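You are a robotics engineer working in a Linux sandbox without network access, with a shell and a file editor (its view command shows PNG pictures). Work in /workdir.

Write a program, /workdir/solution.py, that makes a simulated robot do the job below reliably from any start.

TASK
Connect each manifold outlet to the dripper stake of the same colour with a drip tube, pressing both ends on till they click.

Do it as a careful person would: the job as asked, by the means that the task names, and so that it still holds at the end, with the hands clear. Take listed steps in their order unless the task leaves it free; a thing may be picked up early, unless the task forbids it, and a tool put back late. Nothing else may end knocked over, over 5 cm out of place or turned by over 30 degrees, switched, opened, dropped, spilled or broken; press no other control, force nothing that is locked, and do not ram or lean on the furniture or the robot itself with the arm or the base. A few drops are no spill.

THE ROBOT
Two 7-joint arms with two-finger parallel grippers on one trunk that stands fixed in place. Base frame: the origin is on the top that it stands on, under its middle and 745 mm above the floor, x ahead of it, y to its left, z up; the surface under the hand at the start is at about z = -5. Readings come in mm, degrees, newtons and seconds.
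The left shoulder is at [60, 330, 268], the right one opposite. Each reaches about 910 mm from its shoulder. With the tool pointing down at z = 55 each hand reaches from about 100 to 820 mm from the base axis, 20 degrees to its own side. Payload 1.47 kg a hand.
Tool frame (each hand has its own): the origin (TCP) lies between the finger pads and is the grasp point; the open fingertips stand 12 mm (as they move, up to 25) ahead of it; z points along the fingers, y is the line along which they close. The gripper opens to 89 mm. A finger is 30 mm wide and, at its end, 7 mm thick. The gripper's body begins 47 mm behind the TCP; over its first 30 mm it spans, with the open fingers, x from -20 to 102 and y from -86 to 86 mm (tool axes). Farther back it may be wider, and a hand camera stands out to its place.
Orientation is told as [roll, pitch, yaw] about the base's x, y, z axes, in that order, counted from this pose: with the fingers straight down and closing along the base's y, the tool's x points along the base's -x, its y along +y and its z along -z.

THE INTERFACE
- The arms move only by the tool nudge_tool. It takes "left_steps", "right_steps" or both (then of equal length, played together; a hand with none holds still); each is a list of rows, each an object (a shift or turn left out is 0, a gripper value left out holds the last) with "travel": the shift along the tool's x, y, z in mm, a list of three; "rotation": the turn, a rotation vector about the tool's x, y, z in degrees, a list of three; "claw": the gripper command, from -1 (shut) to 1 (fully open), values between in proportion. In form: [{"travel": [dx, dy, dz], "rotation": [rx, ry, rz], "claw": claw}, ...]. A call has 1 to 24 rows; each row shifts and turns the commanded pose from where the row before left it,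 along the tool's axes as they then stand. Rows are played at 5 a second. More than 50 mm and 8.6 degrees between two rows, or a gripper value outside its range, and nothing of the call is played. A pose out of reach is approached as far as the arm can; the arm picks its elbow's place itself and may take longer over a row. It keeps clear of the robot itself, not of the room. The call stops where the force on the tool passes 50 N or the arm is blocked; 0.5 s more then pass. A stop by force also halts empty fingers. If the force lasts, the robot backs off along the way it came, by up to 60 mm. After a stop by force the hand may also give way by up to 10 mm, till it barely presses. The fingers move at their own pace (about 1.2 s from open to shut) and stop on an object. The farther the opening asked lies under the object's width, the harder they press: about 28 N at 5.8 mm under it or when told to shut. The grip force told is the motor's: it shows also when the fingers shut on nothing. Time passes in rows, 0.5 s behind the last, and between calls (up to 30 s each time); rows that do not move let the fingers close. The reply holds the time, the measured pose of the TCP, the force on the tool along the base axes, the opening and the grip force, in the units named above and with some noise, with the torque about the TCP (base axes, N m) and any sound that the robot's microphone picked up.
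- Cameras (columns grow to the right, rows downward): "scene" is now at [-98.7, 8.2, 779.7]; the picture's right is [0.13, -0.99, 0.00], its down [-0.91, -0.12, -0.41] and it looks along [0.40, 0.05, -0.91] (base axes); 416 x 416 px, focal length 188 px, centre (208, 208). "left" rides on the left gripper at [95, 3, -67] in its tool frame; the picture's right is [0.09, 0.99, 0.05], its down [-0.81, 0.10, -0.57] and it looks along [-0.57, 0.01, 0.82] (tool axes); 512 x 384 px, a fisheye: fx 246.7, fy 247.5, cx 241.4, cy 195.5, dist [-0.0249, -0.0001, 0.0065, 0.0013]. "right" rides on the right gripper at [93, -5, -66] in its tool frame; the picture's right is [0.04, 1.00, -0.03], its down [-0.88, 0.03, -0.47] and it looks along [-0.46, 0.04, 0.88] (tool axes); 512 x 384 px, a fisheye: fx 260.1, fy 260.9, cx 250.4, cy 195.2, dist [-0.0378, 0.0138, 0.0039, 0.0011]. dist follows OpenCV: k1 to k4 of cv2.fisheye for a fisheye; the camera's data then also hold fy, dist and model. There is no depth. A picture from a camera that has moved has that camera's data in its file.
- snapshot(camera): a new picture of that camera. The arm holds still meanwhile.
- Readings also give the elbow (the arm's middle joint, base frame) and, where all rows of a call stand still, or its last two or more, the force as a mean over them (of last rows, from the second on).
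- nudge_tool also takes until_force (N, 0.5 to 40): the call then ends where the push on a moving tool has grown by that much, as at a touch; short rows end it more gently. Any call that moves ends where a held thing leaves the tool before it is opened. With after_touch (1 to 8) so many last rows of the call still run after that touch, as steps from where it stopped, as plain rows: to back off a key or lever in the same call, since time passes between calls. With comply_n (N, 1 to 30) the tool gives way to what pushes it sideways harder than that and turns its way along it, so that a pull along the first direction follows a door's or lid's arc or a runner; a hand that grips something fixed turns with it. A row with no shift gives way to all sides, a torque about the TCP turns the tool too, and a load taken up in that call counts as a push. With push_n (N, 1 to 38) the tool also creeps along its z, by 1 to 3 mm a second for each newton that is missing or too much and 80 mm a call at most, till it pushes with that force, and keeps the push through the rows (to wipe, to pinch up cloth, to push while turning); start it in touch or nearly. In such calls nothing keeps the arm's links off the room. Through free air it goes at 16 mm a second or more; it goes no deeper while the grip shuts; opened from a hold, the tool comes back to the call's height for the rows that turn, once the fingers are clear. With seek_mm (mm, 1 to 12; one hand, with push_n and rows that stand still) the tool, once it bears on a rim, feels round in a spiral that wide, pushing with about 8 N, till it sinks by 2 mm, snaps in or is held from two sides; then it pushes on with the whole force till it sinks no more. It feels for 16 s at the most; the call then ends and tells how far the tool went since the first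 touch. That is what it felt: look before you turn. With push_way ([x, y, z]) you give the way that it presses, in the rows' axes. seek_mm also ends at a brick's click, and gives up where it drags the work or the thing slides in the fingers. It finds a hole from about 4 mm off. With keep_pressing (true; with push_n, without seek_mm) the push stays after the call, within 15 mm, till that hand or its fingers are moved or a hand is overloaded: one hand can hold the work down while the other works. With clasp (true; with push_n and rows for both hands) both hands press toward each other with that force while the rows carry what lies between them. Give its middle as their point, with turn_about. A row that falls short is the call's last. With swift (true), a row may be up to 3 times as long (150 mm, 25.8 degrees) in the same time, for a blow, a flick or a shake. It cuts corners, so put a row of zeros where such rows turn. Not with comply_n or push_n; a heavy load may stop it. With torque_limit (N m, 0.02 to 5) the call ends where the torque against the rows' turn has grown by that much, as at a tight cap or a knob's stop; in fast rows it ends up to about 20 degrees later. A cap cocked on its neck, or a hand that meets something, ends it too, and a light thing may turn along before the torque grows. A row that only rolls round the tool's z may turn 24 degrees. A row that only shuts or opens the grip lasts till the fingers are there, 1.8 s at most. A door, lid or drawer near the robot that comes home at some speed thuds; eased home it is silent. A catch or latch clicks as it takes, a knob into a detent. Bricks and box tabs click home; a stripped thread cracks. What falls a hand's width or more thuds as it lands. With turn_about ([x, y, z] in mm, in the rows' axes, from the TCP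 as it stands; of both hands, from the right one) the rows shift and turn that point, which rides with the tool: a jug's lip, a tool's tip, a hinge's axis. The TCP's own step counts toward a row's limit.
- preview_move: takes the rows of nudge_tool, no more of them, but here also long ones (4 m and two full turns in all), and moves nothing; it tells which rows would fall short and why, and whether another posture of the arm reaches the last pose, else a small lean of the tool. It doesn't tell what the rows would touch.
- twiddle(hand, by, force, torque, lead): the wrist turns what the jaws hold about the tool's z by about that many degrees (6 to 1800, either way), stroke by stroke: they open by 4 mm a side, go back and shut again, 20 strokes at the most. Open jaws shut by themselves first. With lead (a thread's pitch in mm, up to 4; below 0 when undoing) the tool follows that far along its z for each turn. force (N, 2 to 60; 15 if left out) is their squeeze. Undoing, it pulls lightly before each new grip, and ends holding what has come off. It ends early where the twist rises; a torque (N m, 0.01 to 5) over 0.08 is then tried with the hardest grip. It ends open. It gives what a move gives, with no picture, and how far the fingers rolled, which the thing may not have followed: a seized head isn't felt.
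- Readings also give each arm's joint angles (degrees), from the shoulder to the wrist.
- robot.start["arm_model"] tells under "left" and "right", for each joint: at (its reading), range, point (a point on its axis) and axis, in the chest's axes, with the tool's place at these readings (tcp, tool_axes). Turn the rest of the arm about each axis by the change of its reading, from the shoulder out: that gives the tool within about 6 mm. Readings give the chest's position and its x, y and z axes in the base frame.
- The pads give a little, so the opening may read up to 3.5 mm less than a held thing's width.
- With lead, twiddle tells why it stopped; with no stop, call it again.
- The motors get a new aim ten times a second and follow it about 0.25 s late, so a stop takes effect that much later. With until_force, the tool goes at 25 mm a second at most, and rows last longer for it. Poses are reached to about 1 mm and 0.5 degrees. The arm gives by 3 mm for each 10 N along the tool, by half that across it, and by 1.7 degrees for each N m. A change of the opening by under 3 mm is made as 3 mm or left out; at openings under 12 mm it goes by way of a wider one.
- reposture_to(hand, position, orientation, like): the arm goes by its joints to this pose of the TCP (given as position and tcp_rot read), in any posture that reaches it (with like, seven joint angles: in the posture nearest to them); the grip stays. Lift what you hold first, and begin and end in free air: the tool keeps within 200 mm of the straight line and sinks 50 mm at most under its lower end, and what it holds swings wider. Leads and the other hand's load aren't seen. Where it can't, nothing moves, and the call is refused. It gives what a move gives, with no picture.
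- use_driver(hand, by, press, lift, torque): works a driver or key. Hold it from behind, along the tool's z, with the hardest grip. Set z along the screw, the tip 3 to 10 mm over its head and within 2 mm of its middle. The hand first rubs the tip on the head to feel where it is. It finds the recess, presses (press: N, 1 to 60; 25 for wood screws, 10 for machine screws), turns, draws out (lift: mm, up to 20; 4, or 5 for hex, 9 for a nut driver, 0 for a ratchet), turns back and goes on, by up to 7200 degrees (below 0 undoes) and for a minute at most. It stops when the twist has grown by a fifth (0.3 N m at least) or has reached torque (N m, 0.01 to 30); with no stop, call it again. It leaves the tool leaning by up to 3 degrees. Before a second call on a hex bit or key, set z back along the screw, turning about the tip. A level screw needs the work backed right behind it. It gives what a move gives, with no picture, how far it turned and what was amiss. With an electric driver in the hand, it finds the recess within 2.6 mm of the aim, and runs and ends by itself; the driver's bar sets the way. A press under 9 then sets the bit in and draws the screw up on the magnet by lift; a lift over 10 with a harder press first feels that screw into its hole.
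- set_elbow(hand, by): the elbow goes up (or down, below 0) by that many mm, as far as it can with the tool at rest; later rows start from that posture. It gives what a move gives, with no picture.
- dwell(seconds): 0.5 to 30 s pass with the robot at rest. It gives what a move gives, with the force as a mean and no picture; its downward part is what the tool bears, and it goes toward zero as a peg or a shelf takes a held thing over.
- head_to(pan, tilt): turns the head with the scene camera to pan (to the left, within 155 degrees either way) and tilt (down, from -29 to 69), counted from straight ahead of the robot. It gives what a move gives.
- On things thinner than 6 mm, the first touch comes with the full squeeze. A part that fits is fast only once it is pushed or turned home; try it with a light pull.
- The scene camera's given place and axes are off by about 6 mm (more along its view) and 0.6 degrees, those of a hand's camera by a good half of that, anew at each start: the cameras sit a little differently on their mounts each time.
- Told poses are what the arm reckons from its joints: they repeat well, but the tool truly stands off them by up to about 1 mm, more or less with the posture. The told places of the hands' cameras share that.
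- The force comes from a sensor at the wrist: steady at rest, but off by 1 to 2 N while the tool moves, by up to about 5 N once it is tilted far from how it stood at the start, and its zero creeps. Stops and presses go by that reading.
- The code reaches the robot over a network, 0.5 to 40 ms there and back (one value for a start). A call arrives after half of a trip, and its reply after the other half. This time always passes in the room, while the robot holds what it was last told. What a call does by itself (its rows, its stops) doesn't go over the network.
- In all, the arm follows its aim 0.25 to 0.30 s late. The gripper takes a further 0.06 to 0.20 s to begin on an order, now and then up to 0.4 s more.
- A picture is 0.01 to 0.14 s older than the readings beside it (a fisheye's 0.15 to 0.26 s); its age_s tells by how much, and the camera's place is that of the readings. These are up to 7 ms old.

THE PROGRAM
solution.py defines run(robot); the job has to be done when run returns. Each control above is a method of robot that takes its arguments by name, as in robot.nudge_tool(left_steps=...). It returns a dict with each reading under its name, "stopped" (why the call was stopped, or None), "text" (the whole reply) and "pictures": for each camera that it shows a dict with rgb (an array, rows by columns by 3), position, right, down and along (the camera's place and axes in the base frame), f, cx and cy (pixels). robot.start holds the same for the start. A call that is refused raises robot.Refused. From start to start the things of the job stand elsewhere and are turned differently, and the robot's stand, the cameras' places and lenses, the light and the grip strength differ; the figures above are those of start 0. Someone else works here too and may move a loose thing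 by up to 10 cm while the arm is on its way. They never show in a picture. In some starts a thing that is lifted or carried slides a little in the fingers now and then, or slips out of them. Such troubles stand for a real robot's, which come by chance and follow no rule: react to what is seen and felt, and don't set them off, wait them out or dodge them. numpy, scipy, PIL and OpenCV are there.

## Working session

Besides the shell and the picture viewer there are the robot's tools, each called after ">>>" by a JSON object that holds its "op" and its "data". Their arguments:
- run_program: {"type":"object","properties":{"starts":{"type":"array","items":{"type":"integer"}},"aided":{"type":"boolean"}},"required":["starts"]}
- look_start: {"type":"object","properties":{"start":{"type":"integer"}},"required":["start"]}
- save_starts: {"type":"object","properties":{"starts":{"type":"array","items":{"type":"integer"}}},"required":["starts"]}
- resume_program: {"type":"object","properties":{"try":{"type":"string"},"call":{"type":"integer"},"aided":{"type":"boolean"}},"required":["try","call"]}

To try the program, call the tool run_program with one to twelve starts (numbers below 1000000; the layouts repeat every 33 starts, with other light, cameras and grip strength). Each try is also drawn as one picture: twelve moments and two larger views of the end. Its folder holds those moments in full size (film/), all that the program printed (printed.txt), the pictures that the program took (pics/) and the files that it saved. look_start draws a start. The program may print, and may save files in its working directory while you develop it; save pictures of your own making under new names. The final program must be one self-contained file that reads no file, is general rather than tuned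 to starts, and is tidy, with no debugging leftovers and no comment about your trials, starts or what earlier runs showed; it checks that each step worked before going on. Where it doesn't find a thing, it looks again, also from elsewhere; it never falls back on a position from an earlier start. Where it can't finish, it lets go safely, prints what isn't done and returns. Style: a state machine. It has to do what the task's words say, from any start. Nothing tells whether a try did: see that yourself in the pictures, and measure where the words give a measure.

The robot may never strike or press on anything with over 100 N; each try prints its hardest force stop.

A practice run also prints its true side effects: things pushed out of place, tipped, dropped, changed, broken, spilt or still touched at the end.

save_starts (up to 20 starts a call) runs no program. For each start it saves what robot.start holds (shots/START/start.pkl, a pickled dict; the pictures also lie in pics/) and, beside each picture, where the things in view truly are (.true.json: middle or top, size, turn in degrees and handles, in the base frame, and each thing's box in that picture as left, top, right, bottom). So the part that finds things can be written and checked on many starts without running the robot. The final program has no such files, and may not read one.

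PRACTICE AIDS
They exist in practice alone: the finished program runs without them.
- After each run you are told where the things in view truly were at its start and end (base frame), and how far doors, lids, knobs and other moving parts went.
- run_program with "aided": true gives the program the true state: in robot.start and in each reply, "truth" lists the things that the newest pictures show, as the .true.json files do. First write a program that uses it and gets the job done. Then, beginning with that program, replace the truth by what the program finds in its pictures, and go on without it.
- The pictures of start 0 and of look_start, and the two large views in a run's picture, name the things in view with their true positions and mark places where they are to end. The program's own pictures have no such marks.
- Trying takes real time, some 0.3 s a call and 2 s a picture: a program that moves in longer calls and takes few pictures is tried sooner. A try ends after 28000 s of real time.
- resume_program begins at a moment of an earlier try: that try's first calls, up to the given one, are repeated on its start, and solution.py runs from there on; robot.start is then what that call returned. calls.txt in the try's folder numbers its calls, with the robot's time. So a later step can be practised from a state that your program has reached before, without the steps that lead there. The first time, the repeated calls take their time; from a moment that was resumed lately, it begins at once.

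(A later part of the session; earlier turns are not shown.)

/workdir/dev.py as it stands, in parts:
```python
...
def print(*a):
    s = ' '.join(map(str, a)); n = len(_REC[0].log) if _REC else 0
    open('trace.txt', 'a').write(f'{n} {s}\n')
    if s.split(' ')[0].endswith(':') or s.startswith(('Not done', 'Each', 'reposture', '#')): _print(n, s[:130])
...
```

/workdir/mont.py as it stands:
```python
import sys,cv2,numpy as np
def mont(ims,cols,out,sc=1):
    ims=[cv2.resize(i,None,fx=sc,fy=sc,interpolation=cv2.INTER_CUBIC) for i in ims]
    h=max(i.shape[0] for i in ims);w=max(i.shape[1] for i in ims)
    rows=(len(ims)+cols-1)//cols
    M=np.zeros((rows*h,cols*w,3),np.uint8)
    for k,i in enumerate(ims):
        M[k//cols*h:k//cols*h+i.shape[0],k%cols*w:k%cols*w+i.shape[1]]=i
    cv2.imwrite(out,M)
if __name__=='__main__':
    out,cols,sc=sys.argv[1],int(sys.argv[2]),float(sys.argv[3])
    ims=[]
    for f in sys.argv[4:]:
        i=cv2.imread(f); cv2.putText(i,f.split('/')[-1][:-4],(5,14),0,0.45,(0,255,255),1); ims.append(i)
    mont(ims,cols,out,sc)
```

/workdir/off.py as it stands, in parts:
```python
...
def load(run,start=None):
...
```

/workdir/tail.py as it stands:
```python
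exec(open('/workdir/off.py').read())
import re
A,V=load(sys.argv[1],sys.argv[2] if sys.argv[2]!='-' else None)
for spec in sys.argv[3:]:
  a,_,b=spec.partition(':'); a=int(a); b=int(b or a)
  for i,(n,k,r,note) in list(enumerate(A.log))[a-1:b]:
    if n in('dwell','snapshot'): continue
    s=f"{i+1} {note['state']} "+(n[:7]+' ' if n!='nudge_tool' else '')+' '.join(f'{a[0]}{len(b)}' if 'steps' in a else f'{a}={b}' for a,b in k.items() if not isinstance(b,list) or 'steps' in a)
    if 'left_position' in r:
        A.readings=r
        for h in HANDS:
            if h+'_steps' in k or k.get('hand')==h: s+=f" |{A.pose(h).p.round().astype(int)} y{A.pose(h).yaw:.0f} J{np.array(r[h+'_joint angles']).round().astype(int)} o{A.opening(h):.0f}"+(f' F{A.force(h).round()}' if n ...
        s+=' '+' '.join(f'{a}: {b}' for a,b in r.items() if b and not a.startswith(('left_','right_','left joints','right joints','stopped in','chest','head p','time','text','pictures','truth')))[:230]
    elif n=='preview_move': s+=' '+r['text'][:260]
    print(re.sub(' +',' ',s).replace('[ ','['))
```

>>> {"op": "run_program", "data": {"starts": [0,2,5,10], "aided": true}}

```text
start 0: the program crashed; ended at 125 s after 105 calls; force stops 1, the hardest at 59 N; side effects: drip tube a is still touched; picture: runs/024_start0/film.png
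truly, at the start (base frame, mm): drip tube middle [296.0, 395.0, -1.0]; tube connector middle [236.0, 340.0, 3.0], turned 162.0 degrees; tube connector middle [275.0, 305.0, 3.0], turned 150.0 degrees; drip tube middle [353.0, 426.0, 2.0]; tube connector middle [287.0, 363.0, 4.0], turned -43.0 degrees; tube connector middle [357.0, 331.0, 3.0], turned -13.0 degrees; drip tube middle [423.0, 426.0, -1.0]; tube connector middle [439.0, 339.0, 3.0], turned 129.0 degrees; tube connector middle [479.0, 358.0, 3.0], turned 65.0 degrees; drip tube middle [171.0, -215.0, -1.0]; tube connector middle [97.0, -169.0, 3.0], turned -144.0 degrees; tube connector middle [160.0, -122.0, 3.0], turned 0.0 degrees; drip tube middle [255.0, -307.0, -1.0]; tube connector middle [288.0, -222.0, 3.0], turned 140.0 degrees; tube connector middle [336.0, -266.0, 3.0], turned -42.0 degrees
truly, at the end (base frame, mm): tube connector middle [236.0, 340.0, 3.0], turned 162.0 degrees; tube connector middle [275.0, 305.0, 3.0], turned 150.0 degrees; drip tube middle [423.0, 426.0, -1.0]; tube connector middle [439.0, 339.0, 3.0], turned 129.0 degrees; tube connector middle [479.0, 358.0, 3.0], turned 65.0 degrees; drip tube middle [497.0, 9.0, 247.0]; tube connector middle [557.0, 21.0, 218.0], turned 150.0 degrees; tube connector middle [514.0, -9.0, 142.0], turned 126.0 degrees; drip tube middle [255.0, -307.0, -1.0]; tube connector middle [288.0, -222.0, 3.0], turned 140.0 degrees; tube connector middle [336.0, -266.0, 3.0], turned -42.0 degrees; lobelia plant middle [620.0, -496.0, 115.0], turned -3.0 degrees
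87 # first [ 86. -28. -79.] [[112, -61, -84], [91, -62, -52], [18, -1, 0], [97, 11, -185]]
87 # first [  94.   17. -201.] 24
calls 105 real 155 cpu 7
Traceback (most recent call last):
  File "solution.py", line 1340, in run
    try: _run(rec)
         ~~~~^^^^^
  File "solution.py", line 1290, in run
    fetch([313, -264] if two else [160, -122], 'right'); _report(job, 'right', 'first'); job.take(); job.let_hang()
                                                                                                     ~~~~~~~~~~~~^^
  File "solution.py", line 1078, in let_hang
    arms.move(holder, pose, step=30.0)
    ~~~~~~~~~^^^^^^^^^^^^^^^^^^^^^^^^^
  File "solution.py", line 619, in move
    self.move_together({hand: list(path)}, **options)
    ~~~~~~~~~~~~~~~~~~^^^^^^^^^^^^^^^^^^^^^^^^^^^^^^^
  File "solution.py", line 612, in move_together
    raise Trouble(f"the {hand} hand fell short of {np.round(path[-1].p)}")
<run_path>.Trouble: the left hand fell short of [510.  74. 291.]

start 2: the program crashed; ended at 289 s after 275 calls; force stops 1, the hardest at 73 N; side effects: drip tube is still touched; picture: runs/024_start2/film.png
truly, at the start (base frame, mm): drip tube middle [238.0, 366.0, -4.0]; tube connector middle [150.0, 373.0, 0.0], turned -75.0 degrees; tube connector middle [182.0, 285.0, 0.0], turned 147.0 degrees; drip tube middle [332.0, 365.0, -4.0]; tube connector middle [286.0, 280.0, 0.0], turned -12.0 degrees; tube connector middle [386.0, 286.0, 0.0], turned -164.0 degrees; drip tube middle [483.0, 251.0, -4.0]; tube connector middle [507.0, 157.0, 0.0], turned 19.0 degrees; tube connector middle [572.0, 227.0, 0.0], turned -125.0 degrees; drip tube middle [83.0, -201.0, -4.0]; tube connector middle [23.0, -135.0, 0.0], turned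 -158.0 degrees; tube connector middle [73.0, -115.0, 0.0], turned 29.0 degrees; drip tube middle [251.0, -316.0, -4.0]; tube connector middle [285.0, -233.0, 0.0], turned 139.0 degrees; tube connector middle [313.0, -264.0, 0.0], turned 162.0 degrees; white daisy plant middle [670.0, 506.0, 151.0], turned -8.0 degrees
truly, at the end (base frame, mm): drip tube middle [238.0, 366.0, -4.0]; tube connector middle [182.0, 285.0, 0.0], turned 147.0 degrees; drip tube middle [332.0, 365.0, -4.0]; tube connector middle [286.0, 280.0, 0.0], turned -12.0 degrees; drip tube middle [83.0, -201.0, -4.0]; tube connector middle [23.0, -135.0, 0.0], turned -158.0 degrees; tube connector middle [73.0, -115.0, 0.0], turned 29.0 degrees; drip tube middle [219.0, -51.0, 165.0]; tube connector middle [276.0, -118.0, 108.0], turned 94.0 degrees; tube connector middle [176.0, -4.0, 66.0], turned 45.0 degrees
131 # first [-22.  95. -74.] [[0, 24, -1], [0, 24, -1], [-37, 133, -85], [-14, 133, -49]]
131 # first [ -35.   60. -193.] 25
151 # S is left
156 # roll 35 True [ 20. -86.  13.] [[32, -131, 25], [32, -131, 25], [1, -10, 16], [1, -10, 16]]
156 # roll 35 True [ 19. -67. -96.] 33
160 # roll 50 True [ 18. -95.  -7.] [[27, -140, -1], [26, -140, 5], [0, -14, 13], [0, -14, 13]]
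160 # roll 50 True [  19.  -70. -119.] 36
164 # roll 65 True [  14. -100.  -30.] [[21, -145, -30], [20, -145, -24], [1, -17, 8], [1, -17, 8]]
164 # roll 65 True [  17.  -70. -145.] 37
168 # roll 80 True [  12. -100.  -54.] [[16, -144, -58], [12, -142, -37], [0, -19, 3], [0, -19, 3]]
168 # roll 80 True [  17.  -68. -172.] 37
191 # O holds [  9.  92. -20.] [[11, 136, -5], [2, 14, 15], [2, 14, 15], [10, 136, -15]]
191 # O holds [   0.   65. -137.] 25
calls 275 real 683 cpu 10
Traceback (most recent call last):
  File "solution.py", line 1340, in run
    try: _run(rec)
         ~~~~^^^^^
  File "solution.py", line 1298, in run
    job.snapped.add('right'); job.press(); job.snapped.discard('right'); job.pull_off(); go(job.take_back, 'find_tube')
                                                                                         ~~^^^^^^^^^^^^^^^^^^^^^^^^^^^^
  File "solution.py", line 1255, in go
    note(job, state.__name__); state = state()
                                       ~~~~~^^
  File "solution.py", line 1161, in release
    self.withdraw(*HANDS)
    ~~~~~~~~~~~~~^^^^^^^^
  File "solution.py", line 833, in withdraw
    self.park(*hands)
    ~~~~~~~~~^^^^^^^^
  File "solution.py", line 814, in park
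    arms.move_together({hand: [self.raised(arms.pose(hand), 300.0)] for hand in hands}, must_arrive=False)
    ~~~~~~~~~~~~~~~~~~^^^^^^^^^^^^^^^^^^^^^^^^^^^^^^^^^^^^^^^^^^^^^^^^^^^^^^^^^^^^^^^^^^^^^^^^^^^^^^^^^^^^
  File "solution.py", line 607, in move_together
    raise Trouble(reply["stopped"])
<run_path>.Trouble: stopped in row 4 (left hand): the force on the tool passed its limit at 73 N (the readings are from after the stop); the commanded pose is now the measured one

start 5: the program ran to its end; ended at 122 s after 104 calls; force stops 0; side effects: drip tube a is still touched; picture: runs/024_start5/film.png
truly, at the start (base frame, mm): drip tube middle [230.0, 257.0, 5.0]; tube connector middle [130.0, 251.0, 5.0], turned -88.0 degrees; tube connector middle [200.0, 162.0, 5.0], turned 154.0 degrees; drip tube middle [257.0, 281.0, 1.0]; tube connector middle [299.0, 216.0, 5.0], turned 35.0 degrees; tube connector middle [322.0, 218.0, 5.0], turned 46.0 degrees; drip tube middle [598.0, 180.0, 3.0]; tube connector middle [571.0, 100.0, 5.0], turned 164.0 degrees; tube connector middle [540.0, 125.0, 6.0], turned 155.0 degrees; drip tube middle [255.0, -396.0, 1.0]; tube connector middle [244.0, -307.0, 5.0], turned 170.0 degrees; tube connector middle [291.0, -318.0, 5.0], turned -5.0 degrees; drip tube middle [419.0, -371.0, 1.0]; tube connector middle [336.0, -357.0, 5.0], turned -132.0 degrees; tube connector middle [390.0, -269.0, 5.0], turned 19.0 degrees
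truly, at the end (base frame, mm): drip tube middle [230.0, 257.0, 5.0]; tube connector middle [130.0, 251.0, 5.0], turned -88.0 degrees; tube connector middle [200.0, 162.0, 5.0], turned 154.0 degrees; drip tube middle [257.0, 281.0, 1.0]; tube connector middle [299.0, 216.0, 5.0], turned 35.0 degrees; tube connector middle [322.0, 218.0, 5.0], turned 46.0 degrees; drip tube middle [521.0, 124.0, 292.0]; tube connector middle [436.0, 118.0, 329.0], turned 83.0 degrees; tube connector middle [502.0, 171.0, 210.0], turned 61.0 degrees; drip tube middle [255.0, -396.0, 1.0]; tube connector middle [244.0, -307.0, 5.0], turned 170.0 degrees; tube connector middle [291.0, -318.0, 5.0], turned -5.0 degrees; drip tube middle [419.0, -371.0, 1.0]; tube connector middle [336.0, -357.0, 5.0], turned -132.0 degrees; tube connector middle [390.0, -269.0, 5.0], turned 19.0 degrees; lobelia plant middle [684.0, -554.0, 117.0], turned 2.0 degrees
75 # held [-1. 88. -5.] [[31, 35, -26], [0, 22, 0], [-26, 142, 4], [-5, 145, -10]]
75 # held [ 39.  25. -36.] 54
79 # shake [  4.  92. -26.] [[47, 65, -78], [0, 23, -1], [-25, 141, -17], [-12, 140, -32]]
79 # shake [ 53.  59. -91.] 33
86 # tail down 30 [  2.  92. -35.] [[47, 74, -92], [0, 23, -1], [-29, 138, -28], [-16, 136, -43]]
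86 # tail down 30 [  53.   69. -106.] 31
92 # tail down 60 [  1.  92. -44.] [[44, 83, -113], [0, 22, 0], [-32, 128, -31], [-30, 134, -43]]
92 # tail down 60 [  50.   79. -128.] 25
98 # roll+ [  5.  92. -38.] [[45, 77, -105], [1, 22, -1], [-25, 136, -25], [-15, 136, -42]]
98 # roll+ [  50.   72. -120.] 25
104 # roll- [  3.  91. -38.] [[46, 77, -105], [0, 22, -1], [-27, 134, -26], [-17, 135, -43]]
104 # roll- [  51.   73. -120.] 26
calls 104 real 168 cpu 5

start 10: the program ran to its end; ended at 55 s after 698 calls; force stops 0; side effects: none; picture: runs/024_start10/film.png
truly, at the start (base frame, mm): drip tube middle [169.0, 11.0, -5.0]; tube connector middle [122.0, -73.0, 0.0], turned -13.0 degrees; tube connector middle [216.0, -71.0, 0.0], turned -170.0 degrees; drip tube middle [237.0, 151.0, -5.0]; tube connector middle [229.0, 55.0, 0.0], turned 11.0 degrees; tube connector middle [310.0, 95.0, 0.0], turned -149.0 degrees; drip tube middle [444.0, 67.0, -5.0]; tube connector middle [444.0, -30.0, 0.0], turned 19.0 degrees; tube connector middle [533.0, 26.0, 0.0], turned -131.0 degrees; drip tube middle [103.0, -586.0, -5.0]; tube connector middle [91.0, -492.0, 0.0], turned 171.0 degrees; tube connector middle [177.0, -526.0, 0.0], turned -38.0 degrees; drip tube middle [318.0, -641.0, -5.0]; tube connector middle [310.0, -556.0, 0.0], turned 125.0 degrees; tube connector middle [354.0, -561.0, 0.0], turned -5.0 degrees
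truly, at the end (base frame, mm): drip tube middle [169.0, 11.0, -5.0]; tube connector middle [122.0, -73.0, 0.0], turned -13.0 degrees; tube connector middle [216.0, -71.0, 0.0], turned -170.0 degrees; drip tube middle [237.0, 151.0, -5.0]; tube connector middle [229.0, 55.0, 0.0], turned 11.0 degrees; tube connector middle [310.0, 95.0, 0.0], turned -149.0 degrees; drip tube middle [444.0, 67.0, -5.0]; tube connector middle [444.0, -30.0, 0.0], turned 19.0 degrees; tube connector middle [533.0, 26.0, 0.0], turned -131.0 degrees; drip tube middle [103.0, -586.0, -5.0]; tube connector middle [91.0, -492.0, 0.0], turned 171.0 degrees; tube connector middle [177.0, -526.0, 0.0], turned -38.0 degrees; drip tube middle [318.0, -641.0, -5.0]; tube connector middle [310.0, -556.0, 0.0], turned 125.0 degrees; tube connector middle [354.0, -561.0, 0.0], turned -5.0 degrees; red coleus plant middle [640.0, 566.0, 173.0], turned -1.0 degrees
calls 698 real 1076 cpu 16
```

```bash
cd /workdir && cut -c1-260 runs/024_start0/trace.txt | grep -v '#'; python3 tail.py 24 0 102:105;  echo; cut -c1-300 runs/024_start2/trace.txt | grep -v -e '#' -e refit; python3 tail.py 24 2 268:275; echo; grep map runs/024_start10/trace.txt
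```

```text
50 ports [5, 5] 0.39 0.058 [2 0 1 4 3] [344.4  49.2  -8. ]
60 [[170, 108, 4], [-190, -108, 4], [210, 108, 12], [-150, -108, 12], [190, 108, 4], [-170, -108, 4], [190, 108, 4], [-170, -108, 4], [170, 108, 4], [-190, -108, 4]]
64 seen 9 picks 0
75 seen 10 picks 12
79 pick right [ 160.2 -121.     3.1] 91 (0.0, 38.0) 39 err[ 0.3 -3.   0.1] dtilt 0
83   touch 3.9 opening 16.8
93 hang [19.4 13.2 -1.5] [-12.9  35.  -92.8] 0.5 err[0.6 2.5 1.1] dtilt -0
96     refit 0.35 err[ 1.1  1.7 -1.1] dtilt -0
100      held 16.8 n,y,m[-1.9 -0.6 -0.9] tilt 22/20

12 near (150, 373, 0) 0 -55:ok/20 -45:l7joint 7 a+/5 -32:l6robot's b/-22 -18:l5robot's b/-51 0:l5robot's b/-51 18:l5robot's b/-40 32:l5robot's b/-47 45:l4robot's b/-51 55:l5robot's b/-52
21 near (150, 373, 0) 180 -55:l7robot's b/-48 -45:l7robot's b/-43 -32:l2joint 2 a/-55 -18:l2robot's b/-49 0:l2robot's b/-23 18:l3robot's b/9 32:l3robot's b+/14 45:ok/17 55:ok/20
30 near (182, 285, 0) 0 -55:l5robot's b/32 -45:l5robot's b/27 -32:l5robot's b/20 -18:l3robot's b/14 0:l3robot's b/12 18:l4robot's b/14 32:l4robot's b/13 45:l4robot's b/-0 55:l5robot's b/3
39 near (182, 285, 0) 180 -55:l3robot's b/3 -45:l3robot's b/-0 -32:l2robot's b/13 -18:l2robot's b/14 0:l2robot's b/12 18:l2robot's b/14 32:l4robot's b/20 45:l4robot's b/27 55:l4robot's b/32
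89 ports [5, 5] 0.32 0.064 [2 0 1 4 3] [300.9  31.5  -8. ]
116 [[170, 108, 4], [-190, -108, 4], [210, 108, 12], [-150, -108, 12], [190, 108, 4], [-170, -108, 4], [190, 108, 4], [-210, -108, 12], [210, 108, 12], [-190, -108, 1000]]
120 seen 8 picks 12
124 pick right [ 314.5 -256.2    0.8] -107 (0.0, 38.0) 37 err[0.3 4.  0.8] dtilt 0
128   touch 5.6 opening 16.0
137 hang [-51.4 -19.3  10.2] [ -1.8 -42.5 -90.5] 0.46 err[-0.8 -0.8  0.4] dtilt -1
146      held 15.6 n,y,m[ 0.4  1.7 -0.1] tilt 25/26
176 hang [18.3  9.3 33.3] [  1.2  63.3 -77.4] 0.47 err[0.1 0.7 1. ] dtilt 4
183      held 15.6 n,y,m[-0.5 -0.1 -1. ] tilt 36/36
197 hang [-12.9 -10.4   7.3] [ -5.6 -41.8 -90.7] 0.37 err[-1.5  0.2  1.4] dtilt -0
204      held 16.0 n,y,m[-0.7  1.9  0.9] tilt 25/25
209 over left 108 n,y,m[-0.9  0.5  0.8] tilt 0/2
211 over right 170 n,y,m[-0.1  0.3 -1. ] tilt 0/1
214 seat left 10.1 5.3 [ 0.2 -0.5] 6 
217 seat right 9.0 3.5 [-0.2 -1.3] 8 
224 press left 11/5.3/1 19/5.1/1 21/4.8/2 16/0.8/2 snap -2/0.8/2 5/0.8/1 -2/0.8/2
232 pull ['-10/0.8/2', '-6/0.8/2', '-9/0.8/1', '-13/0.8/1', '-13/0.8/1', '-16/2.5/1', '-12/3.0/1', '0/9.9/1'] Counter({'snap': 1, 'pop': 1, 'click': 0})
238 over left 108 n,y,m[-1.8  0.9 -0.1] tilt 0/3
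240 over right 170 n,y,m[-0.1 -0.1 -0.8] tilt 0/3
245 seat left 14.7 5.0 [ 0.2 -0.4] 8 
248 seat right 8.0 3.7 [-0.7  0. ] 18 
259 press left 7/5.2/0 12/5.1/1 18/4.4/1 21/3.8/1 17/-0.5/2 snap 3/-0.5/2 3/-0.5/1 -2/-0.5/2 -6/-0.4/2 -4/-0.4/2 -4/-0.4/2
268 press right 18/3.5/0 16/0.6/-0 17/0.4/-0 22/-0.4/-0 snap 11/-0.5/-0 -1/-0.4/-0 -2/-0.4/-1 1/-0.4/-1 -4/-0.3/-1

93 map 333 -257 -1 0l+130/24(1) 0r--(16) 1l+150/12(1) 1r-210/12(1) 2l+130/20(1) 2r-245/66(6) 3l--(16) 3r--(16) 4l--(16) 4r--(16)
211 map 300 -260 10 0l--(16) 0r--(16) 1l+150/19(1) 1r--(16) 2l+115/26(1) 2r--(16) 3l-115/26(1) 3r--(16) 4l--(16) 4r--(16)
300 map 300 -200 -10 0l+150/12(1) 0r-230/20(2) 1l+190/4(1) 1r--(16) 2l+170/4(1) 2r--(16) 3l--(16) 3r--(16) 4l+150/16(1) 4r--(16)
418 map 400 -260 -12 0l--(16) 0r-210/17(1) 1l--(16) 1r-190/4(1) 2l--(16) 2r-190/9(1) 3l--(16) 3r--(16) 4l--(16) 4r--(16)
448 map 342 -159 -6 0l+170/4(1) 0r-190/9(1) 1l+190/4(1) 1r-170/4(1) 2l+170/4(1) 2r-190/4(1) 3l+130/20(1) 3r--(16) 4l+150/12(1) 4r-245/26(3)
497 map 310 -150 12 0l+130/20(1) 0r-230/20(1) 1l+170/4(1) 1r-190/4(1) 2l+150/52(5) 2r-210/12(1) 3l+115/40(1) 3r--(16) 4l+130/65(3) 4r--(16)
513 map 332 -94 -2 0l+170/5(1) 0r-190/5(1) 1l+170/5(1) 1r-190/5(1) 2l+190/4(1) 2r-170/4(1) 3l+150/12(1) 3r-245/26(3) 4l+170/4(1) 4r-210/12(2)
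549 map 299 26 -8 0l+170/4(1) 0r-190/4(1) 1l+210/12(1) 1r-150/12(1) 2l+190/4(1) 2r-170/4(1) 3l+190/4(1) 3r-210/52(8) 4l+210/12(2) 4r--(16)
637 map 400 0 12 0l+170/4(1) 0r--(16) 1l+170/4(1) 1r--(16) 2l+170/4(1) 2r--(16) 3l+150/12(1) 3r--(16) 4l+170/4(1) 4r--(16)
650 map 348 98 -8 0l+190/8(1) 0r-170/11(1) 1l+230/25(1) 1r-130/20(1) 2l+210/16(1) 2r-150/12(1) 3l+170/4(1) 3r-190/4(1) 4l+190/4(1) 4r-170/4(1)
682 map 310 160 10 0l+190/4(1) 0r-170/4(1) 1l+245/68(5) 1r-130/20(1) 2l--(16) 2r-150/12(1) 3l+170/9(1) 3r-190/9(1) 4l+170/4(1) 4r-190/4(1)
698 map 390 160 -12 0l+230/20(1) 0r-130/60(4) 1l+245/33(1) 1r+115/26(1) 2l+245/26(1) 2r-130/22(1) 3l+190/4(1) 3r-170/4(1) 4l+210/12(1) 4r-150/12(1)Traceback (most recent call last):
  File "/workdir/tail.py", line 12, in <module>
    if h+'_steps' in k or k.get('hand')==h: s+=f" |{A.pose(h).p.round().astype(int)} y{A.pose(h).yaw:.0f} J{np.array(r[h+'_joint angles']).round().astype(int)} o{A.opening(h):.0f}"+(f' F{A.force(h).round()}' if norm(A.force(h))>2 else '')
                                                                                                                                                                                                                        ^^^^^^^
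AttributeError: 'Arms' object has no attribute 'force'
Traceback (most recent call last):
  File "/workdir/tail.py", line 12, in <module>
    if h+'_steps' in k or k.get('hand')==h: s+=f" |{A.pose(h).p.round().astype(int)} y{A.pose(h).yaw:.0f} J{np.array(r[h+'_joint angles']).round().astype(int)} o{A.opening(h):.0f}"+(f' F{A.force(h).round()}' if norm(A.force(h))>2 else '')
                                                                                                                                                                                                                        ^^^^^^^
AttributeError: 'Arms' object has no attribute 'force'
```

```bash
cd /workdir && sed -i 's/A\.force(h)/A.load(h)[0]/g' tail.py && python3 tail.py 24 0 99:105;  echo; python3 tail.py 24 2 269:275; echo; grep why runs/024_start10/trace.txt | tr -d "'\"(),"| awk '($3==333&&$5>2)||($3==400&&$4==-260&&$5>1)||($4==0&&$5==2)||($4==-200&&$5==3)||($3==300&&$4==-260&&$5==0)' | cut -c5-260
```

```text
101 carry l2 |[586 10 212] y-282 J[-24 25 49 113 64 37 45] o17 stops so far: 1, the hardest at 59 N
102 carry r1 |[565 -136 348] y267 J[17 13 5 81 -1 86 114] o60 stops so far: 1, the hardest at 59 N
103 carry r2 |[556 -204 375] y268 J[12 8 2 84 0 89 107] o60 stops so far: 1, the hardest at 59 N
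104 carry r3 |[566 -131 312] y268 J[17 13 5 87 -1 80 114] o60 stops so far: 1, the hardest at 59 N
105 carry l24 |[565 27 233] y6 J[11 68 36 21 4 120 41] o17 left hand out of reach, approached as far as the arm can: row 11 (row 11: the arm is stretched; short by 1.0 mm and 3.0 degrees) stops so far: 1, the hardest at 59 N

269 release l1 r1 |[275 -109 121] y100 J[-66 -5 131 140 126 17 46] o32 |[168 -1 82] y161 J[116 7 -21 142 -44 61 -35] o32 
270 release preview l1 every row is in reach
271 release preview r1 right hand would fall short: row 1 (row 1: the arm would meet the robot's body; short by 154.0 mm and 0.0 degrees; no clear posture reaches the last pose from here; it does with the tool turned by [-10.0, 3.0, -11.0] degrees about the base axes)
272 release preview r1 right hand would fall short: row 1 (row 1: the arm would meet the robot's body; short by 114.0 mm and 0.0 degrees; no clear posture reaches the last pose from here; it does with the tool turned by [-10.0, 3.0, -11.0] degrees about the base axes)
273 release preview r1 right hand would fall short: row 1 (row 1: the arm would meet the robot's body; short by 74.0 mm and 0.0 degrees; no clear posture reaches the last pose from here; it does with the tool turned by [-10.0, 3.0, -11.0] degrees about the base axes)
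274 release l9 r9 |[270 -83 145] y100 J[-66 7 131 144 124 9 42] o32 |[164 1 86] y161 J[116 7 -21 141 -44 62 -35] o32 right hand out of reach, approached as far as the arm can: row 2 (row 2: the arm would meet the robot's body; short by 4.0 mm and 0.0 degrees)
275 release l5 r5 |[275 -66 169] y98 J[-59 16 128 145 108 -5 54] o32 F[3. -2. -15.] |[164 4 161] y161 J[115 -5 -19 139 -43 73 -41] o32 F[1. 1. 5.] stopped: stopped in row 4 (left hand): the force on the tool passed its limit at 73 N (the readings are from after the stop); the commanded pose is now the measured one stops so far: 1, the hardest at 73 N

hy 333 -257 3 left [-115 r12robots b+ -130 r13robots b 115 r13robots b 130 r13robots b -150 r12robots b 150 r13robots b -170 r12robots b 170 r13joint 2 ]
hy 333 -257 3 right [-245 l14other armr15other arm+ -230 l14other armr15other arm+ -210 l14other armr14other arm+ -190 l14other armr15other arm+ -170 l13other armr15other arm+ -150 l13other arm -130 l13other arm -115 l13other arm]
hy 333 -257 4 left [115 l11stretchedr14robots b+ 130 l11stretched+ -115 r12robots b 150 l11stretchedr13robots b+ -130 l11joint 4 ar12robots b+ 170 l11stretchedr13robots b+ -150 l10stretchedr12robots b+ -170 l10stretchedr12robots b+]
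hy 333 -257 4 right [-245 l15other armr15other arm+ -230 l15other armr15other arm+ -210 l14other arm -190 l14other armr14other arm+ -170 l13other armr15other arm+ -150 l13other armr15other arm+ -130 l13other arm -115 l14stretched]
why 300 -260 0 left [115 r13robots b 130 r13robots b -115 r11robots b 150 r13robots b -130 r11robots b 170 r13robots b -150 r12robots b -170 r12robots b]
why 300 -260 0 right [-245 l13other armr14other arm+ -230 l13other armr14other arm+ -210 l13other armr13other arm+ -190 l13other armr13other arm+ -170 l12other armr12other arm+ -150 l11other arm -115 l12other armr12other arm+ -130 l11other arm]
why 300 -200 3 left [115 r12robots b+ 130 r12robots b+ 150 r12robots b 170 r12robots b 190 r13robots b -115 r12robots b -150 r12robots b -130 r12robots b]
why 300 -200 3 right [-245 l14other arm+ -230 l14other arm -210 l14other armr14other arm+ -190 l14other armr14other arm+ -170 l14other armr14other arm+ -150 l14other armr14other arm+ -130 l14other armr14other arm+ -115 l14other armr14other arm+]
why 400 -260 2 left [150 l4stretched+ 170 l4stretched+ 130 l4stretched+ 115 l4stretchedr12other arm+ 190 l5stretchedr14joint 4 a+ -115 l4stretchedr13robots b+ 210 l5stretchedr14joint 2 + -130 l4stretchedr12robots b+]
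why 400 -260 3 left [115 l4stretched+ 130 l4stretched+ -115 l4stretchedr13robots b+ 150 l4stretchedr13joint 2 + -130 l4stretchedr13robots b+ 170 l4stretchedr13joint 2 + -150 l4stretchedr12robots b+ 190 l5stretchedr13joint 2 +]
why 400 -260 3 right [115 l12other arm+ -230 l15other arm+ -210 l14other arm -190 l14other arm -170 l14other arm -130 l14other arm -150 l14stretchedr15other arm+ -115 l13other arm]
why 400 -260 4 left [130 l4stretchedr13other arm+ 115 l4stretchedr14other arm+ 150 l4stretched+ -115 l4stretchedr13robots b+ 170 l4stretchedr13other arm+ -130 l4stretchedr13robots b+ 190 l5stretchedr14joint 2 + -150 l4stretchedr12joint 4 +]
why 400 -260 4 right [-230 l14other arm+ 115 l12other arm+ -210 l14other arm+ -190 l14other arm -170 l14other arm -115 l14other arm -150 l14other arm -130 l14stretchedr15other arm+]
why 400 0 2 right [-190 r11stretched+ -170 r10stretched+ -210 r11stretched+ -150 r10stretched+ -130 l13other armr10stretched+ -115 r10stretched+ -230 r11stretched+ -245 r11stretched+]
```

View /workdir/runs/024_start2/film.png

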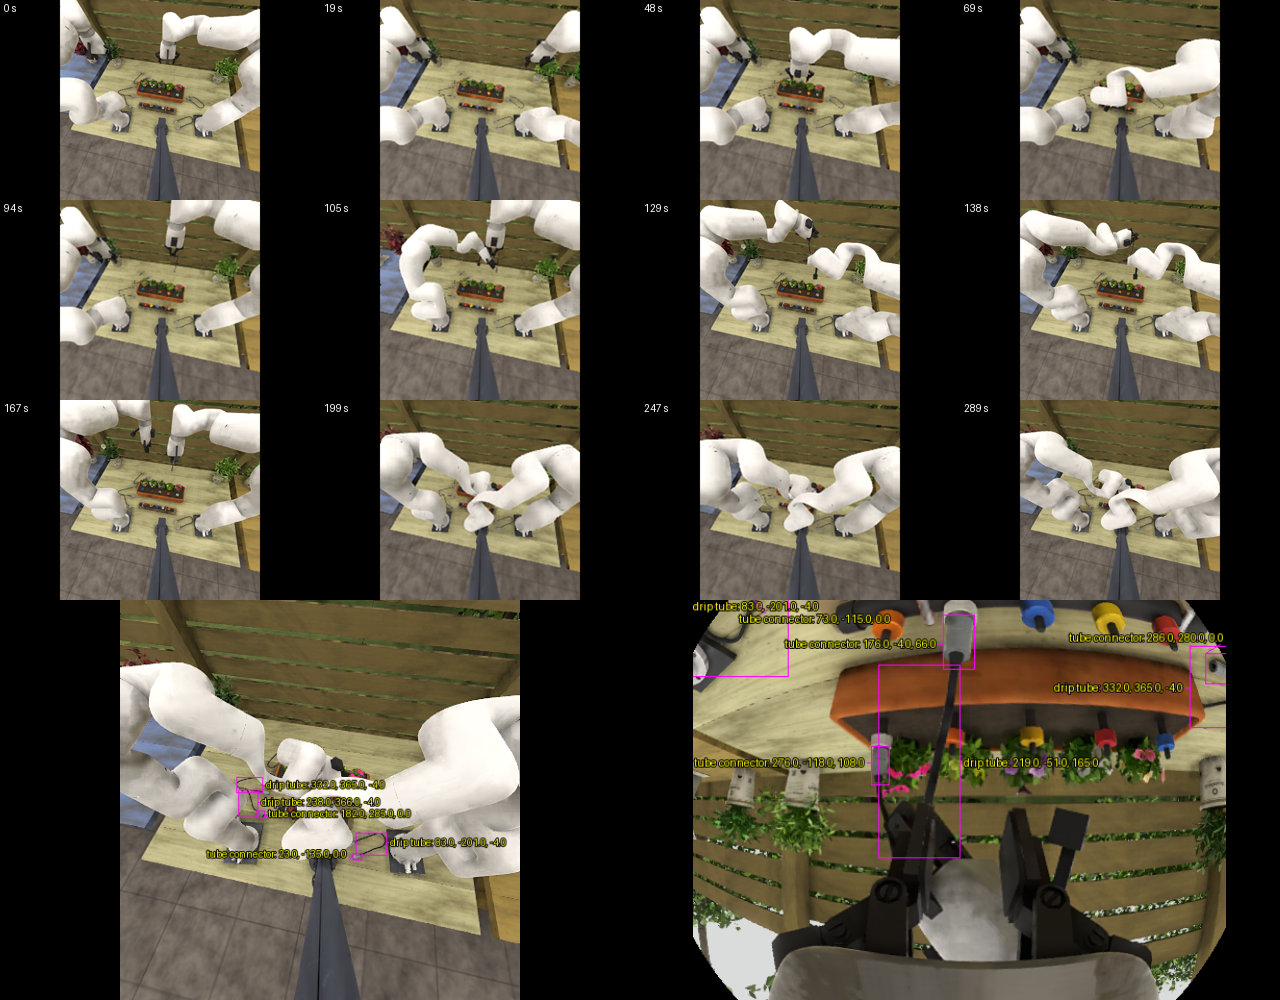

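```bash
cd /workdir && python3 - <<'E'
exec(open('off.py').read())
A,V=load(24,0)
i=next(i for i,l in enumerate(A.log) if 'hardest' in str(l[2].get('stops so far')))
print(i+1)
import os; os.system(f'python3 tail.py 24 0 {i-1}:{i+2}')
for s in (0,2,3,5,10,13):
    st,_=pickle.load(open(f'runs/023_start{s}/log.pkl','rb'))
    print(s,{tuple(t['size']) for t in st['truth'] if t['name']=='tube connector'})
E
```

```text
80 grasp r3 |[160 -121 38] y92 J[62 -22 3 176 3 26 -30] o38 
81 grasp r15 until_force=4.0 |[161 -120 21] y92 J[62 -16 4 177 3 20 -30] o38 stopped: stopped in row 12 (right hand): the force on the tool passed its limit at 59 N (the readings are from after the stop); the commanded pose is now the measured one stops so far: 1, the hardest at 59 N
82 grasp r1 |[161 -120 23] y92 J[62 -17 3 177 4 20 -30] o38 stops so far: 1, the hardest at 59 N
81
0 {(17.0, 17.0, 38.0)}
2 {(16.0, 16.0, 36.0)}
3 {(16.0, 16.0, 37.0)}
5 {(16.0, 16.0, 37.0)}
10 {(16.0, 16.0, 36.0)}
13 {(16.0, 16.0, 35.0)}
```

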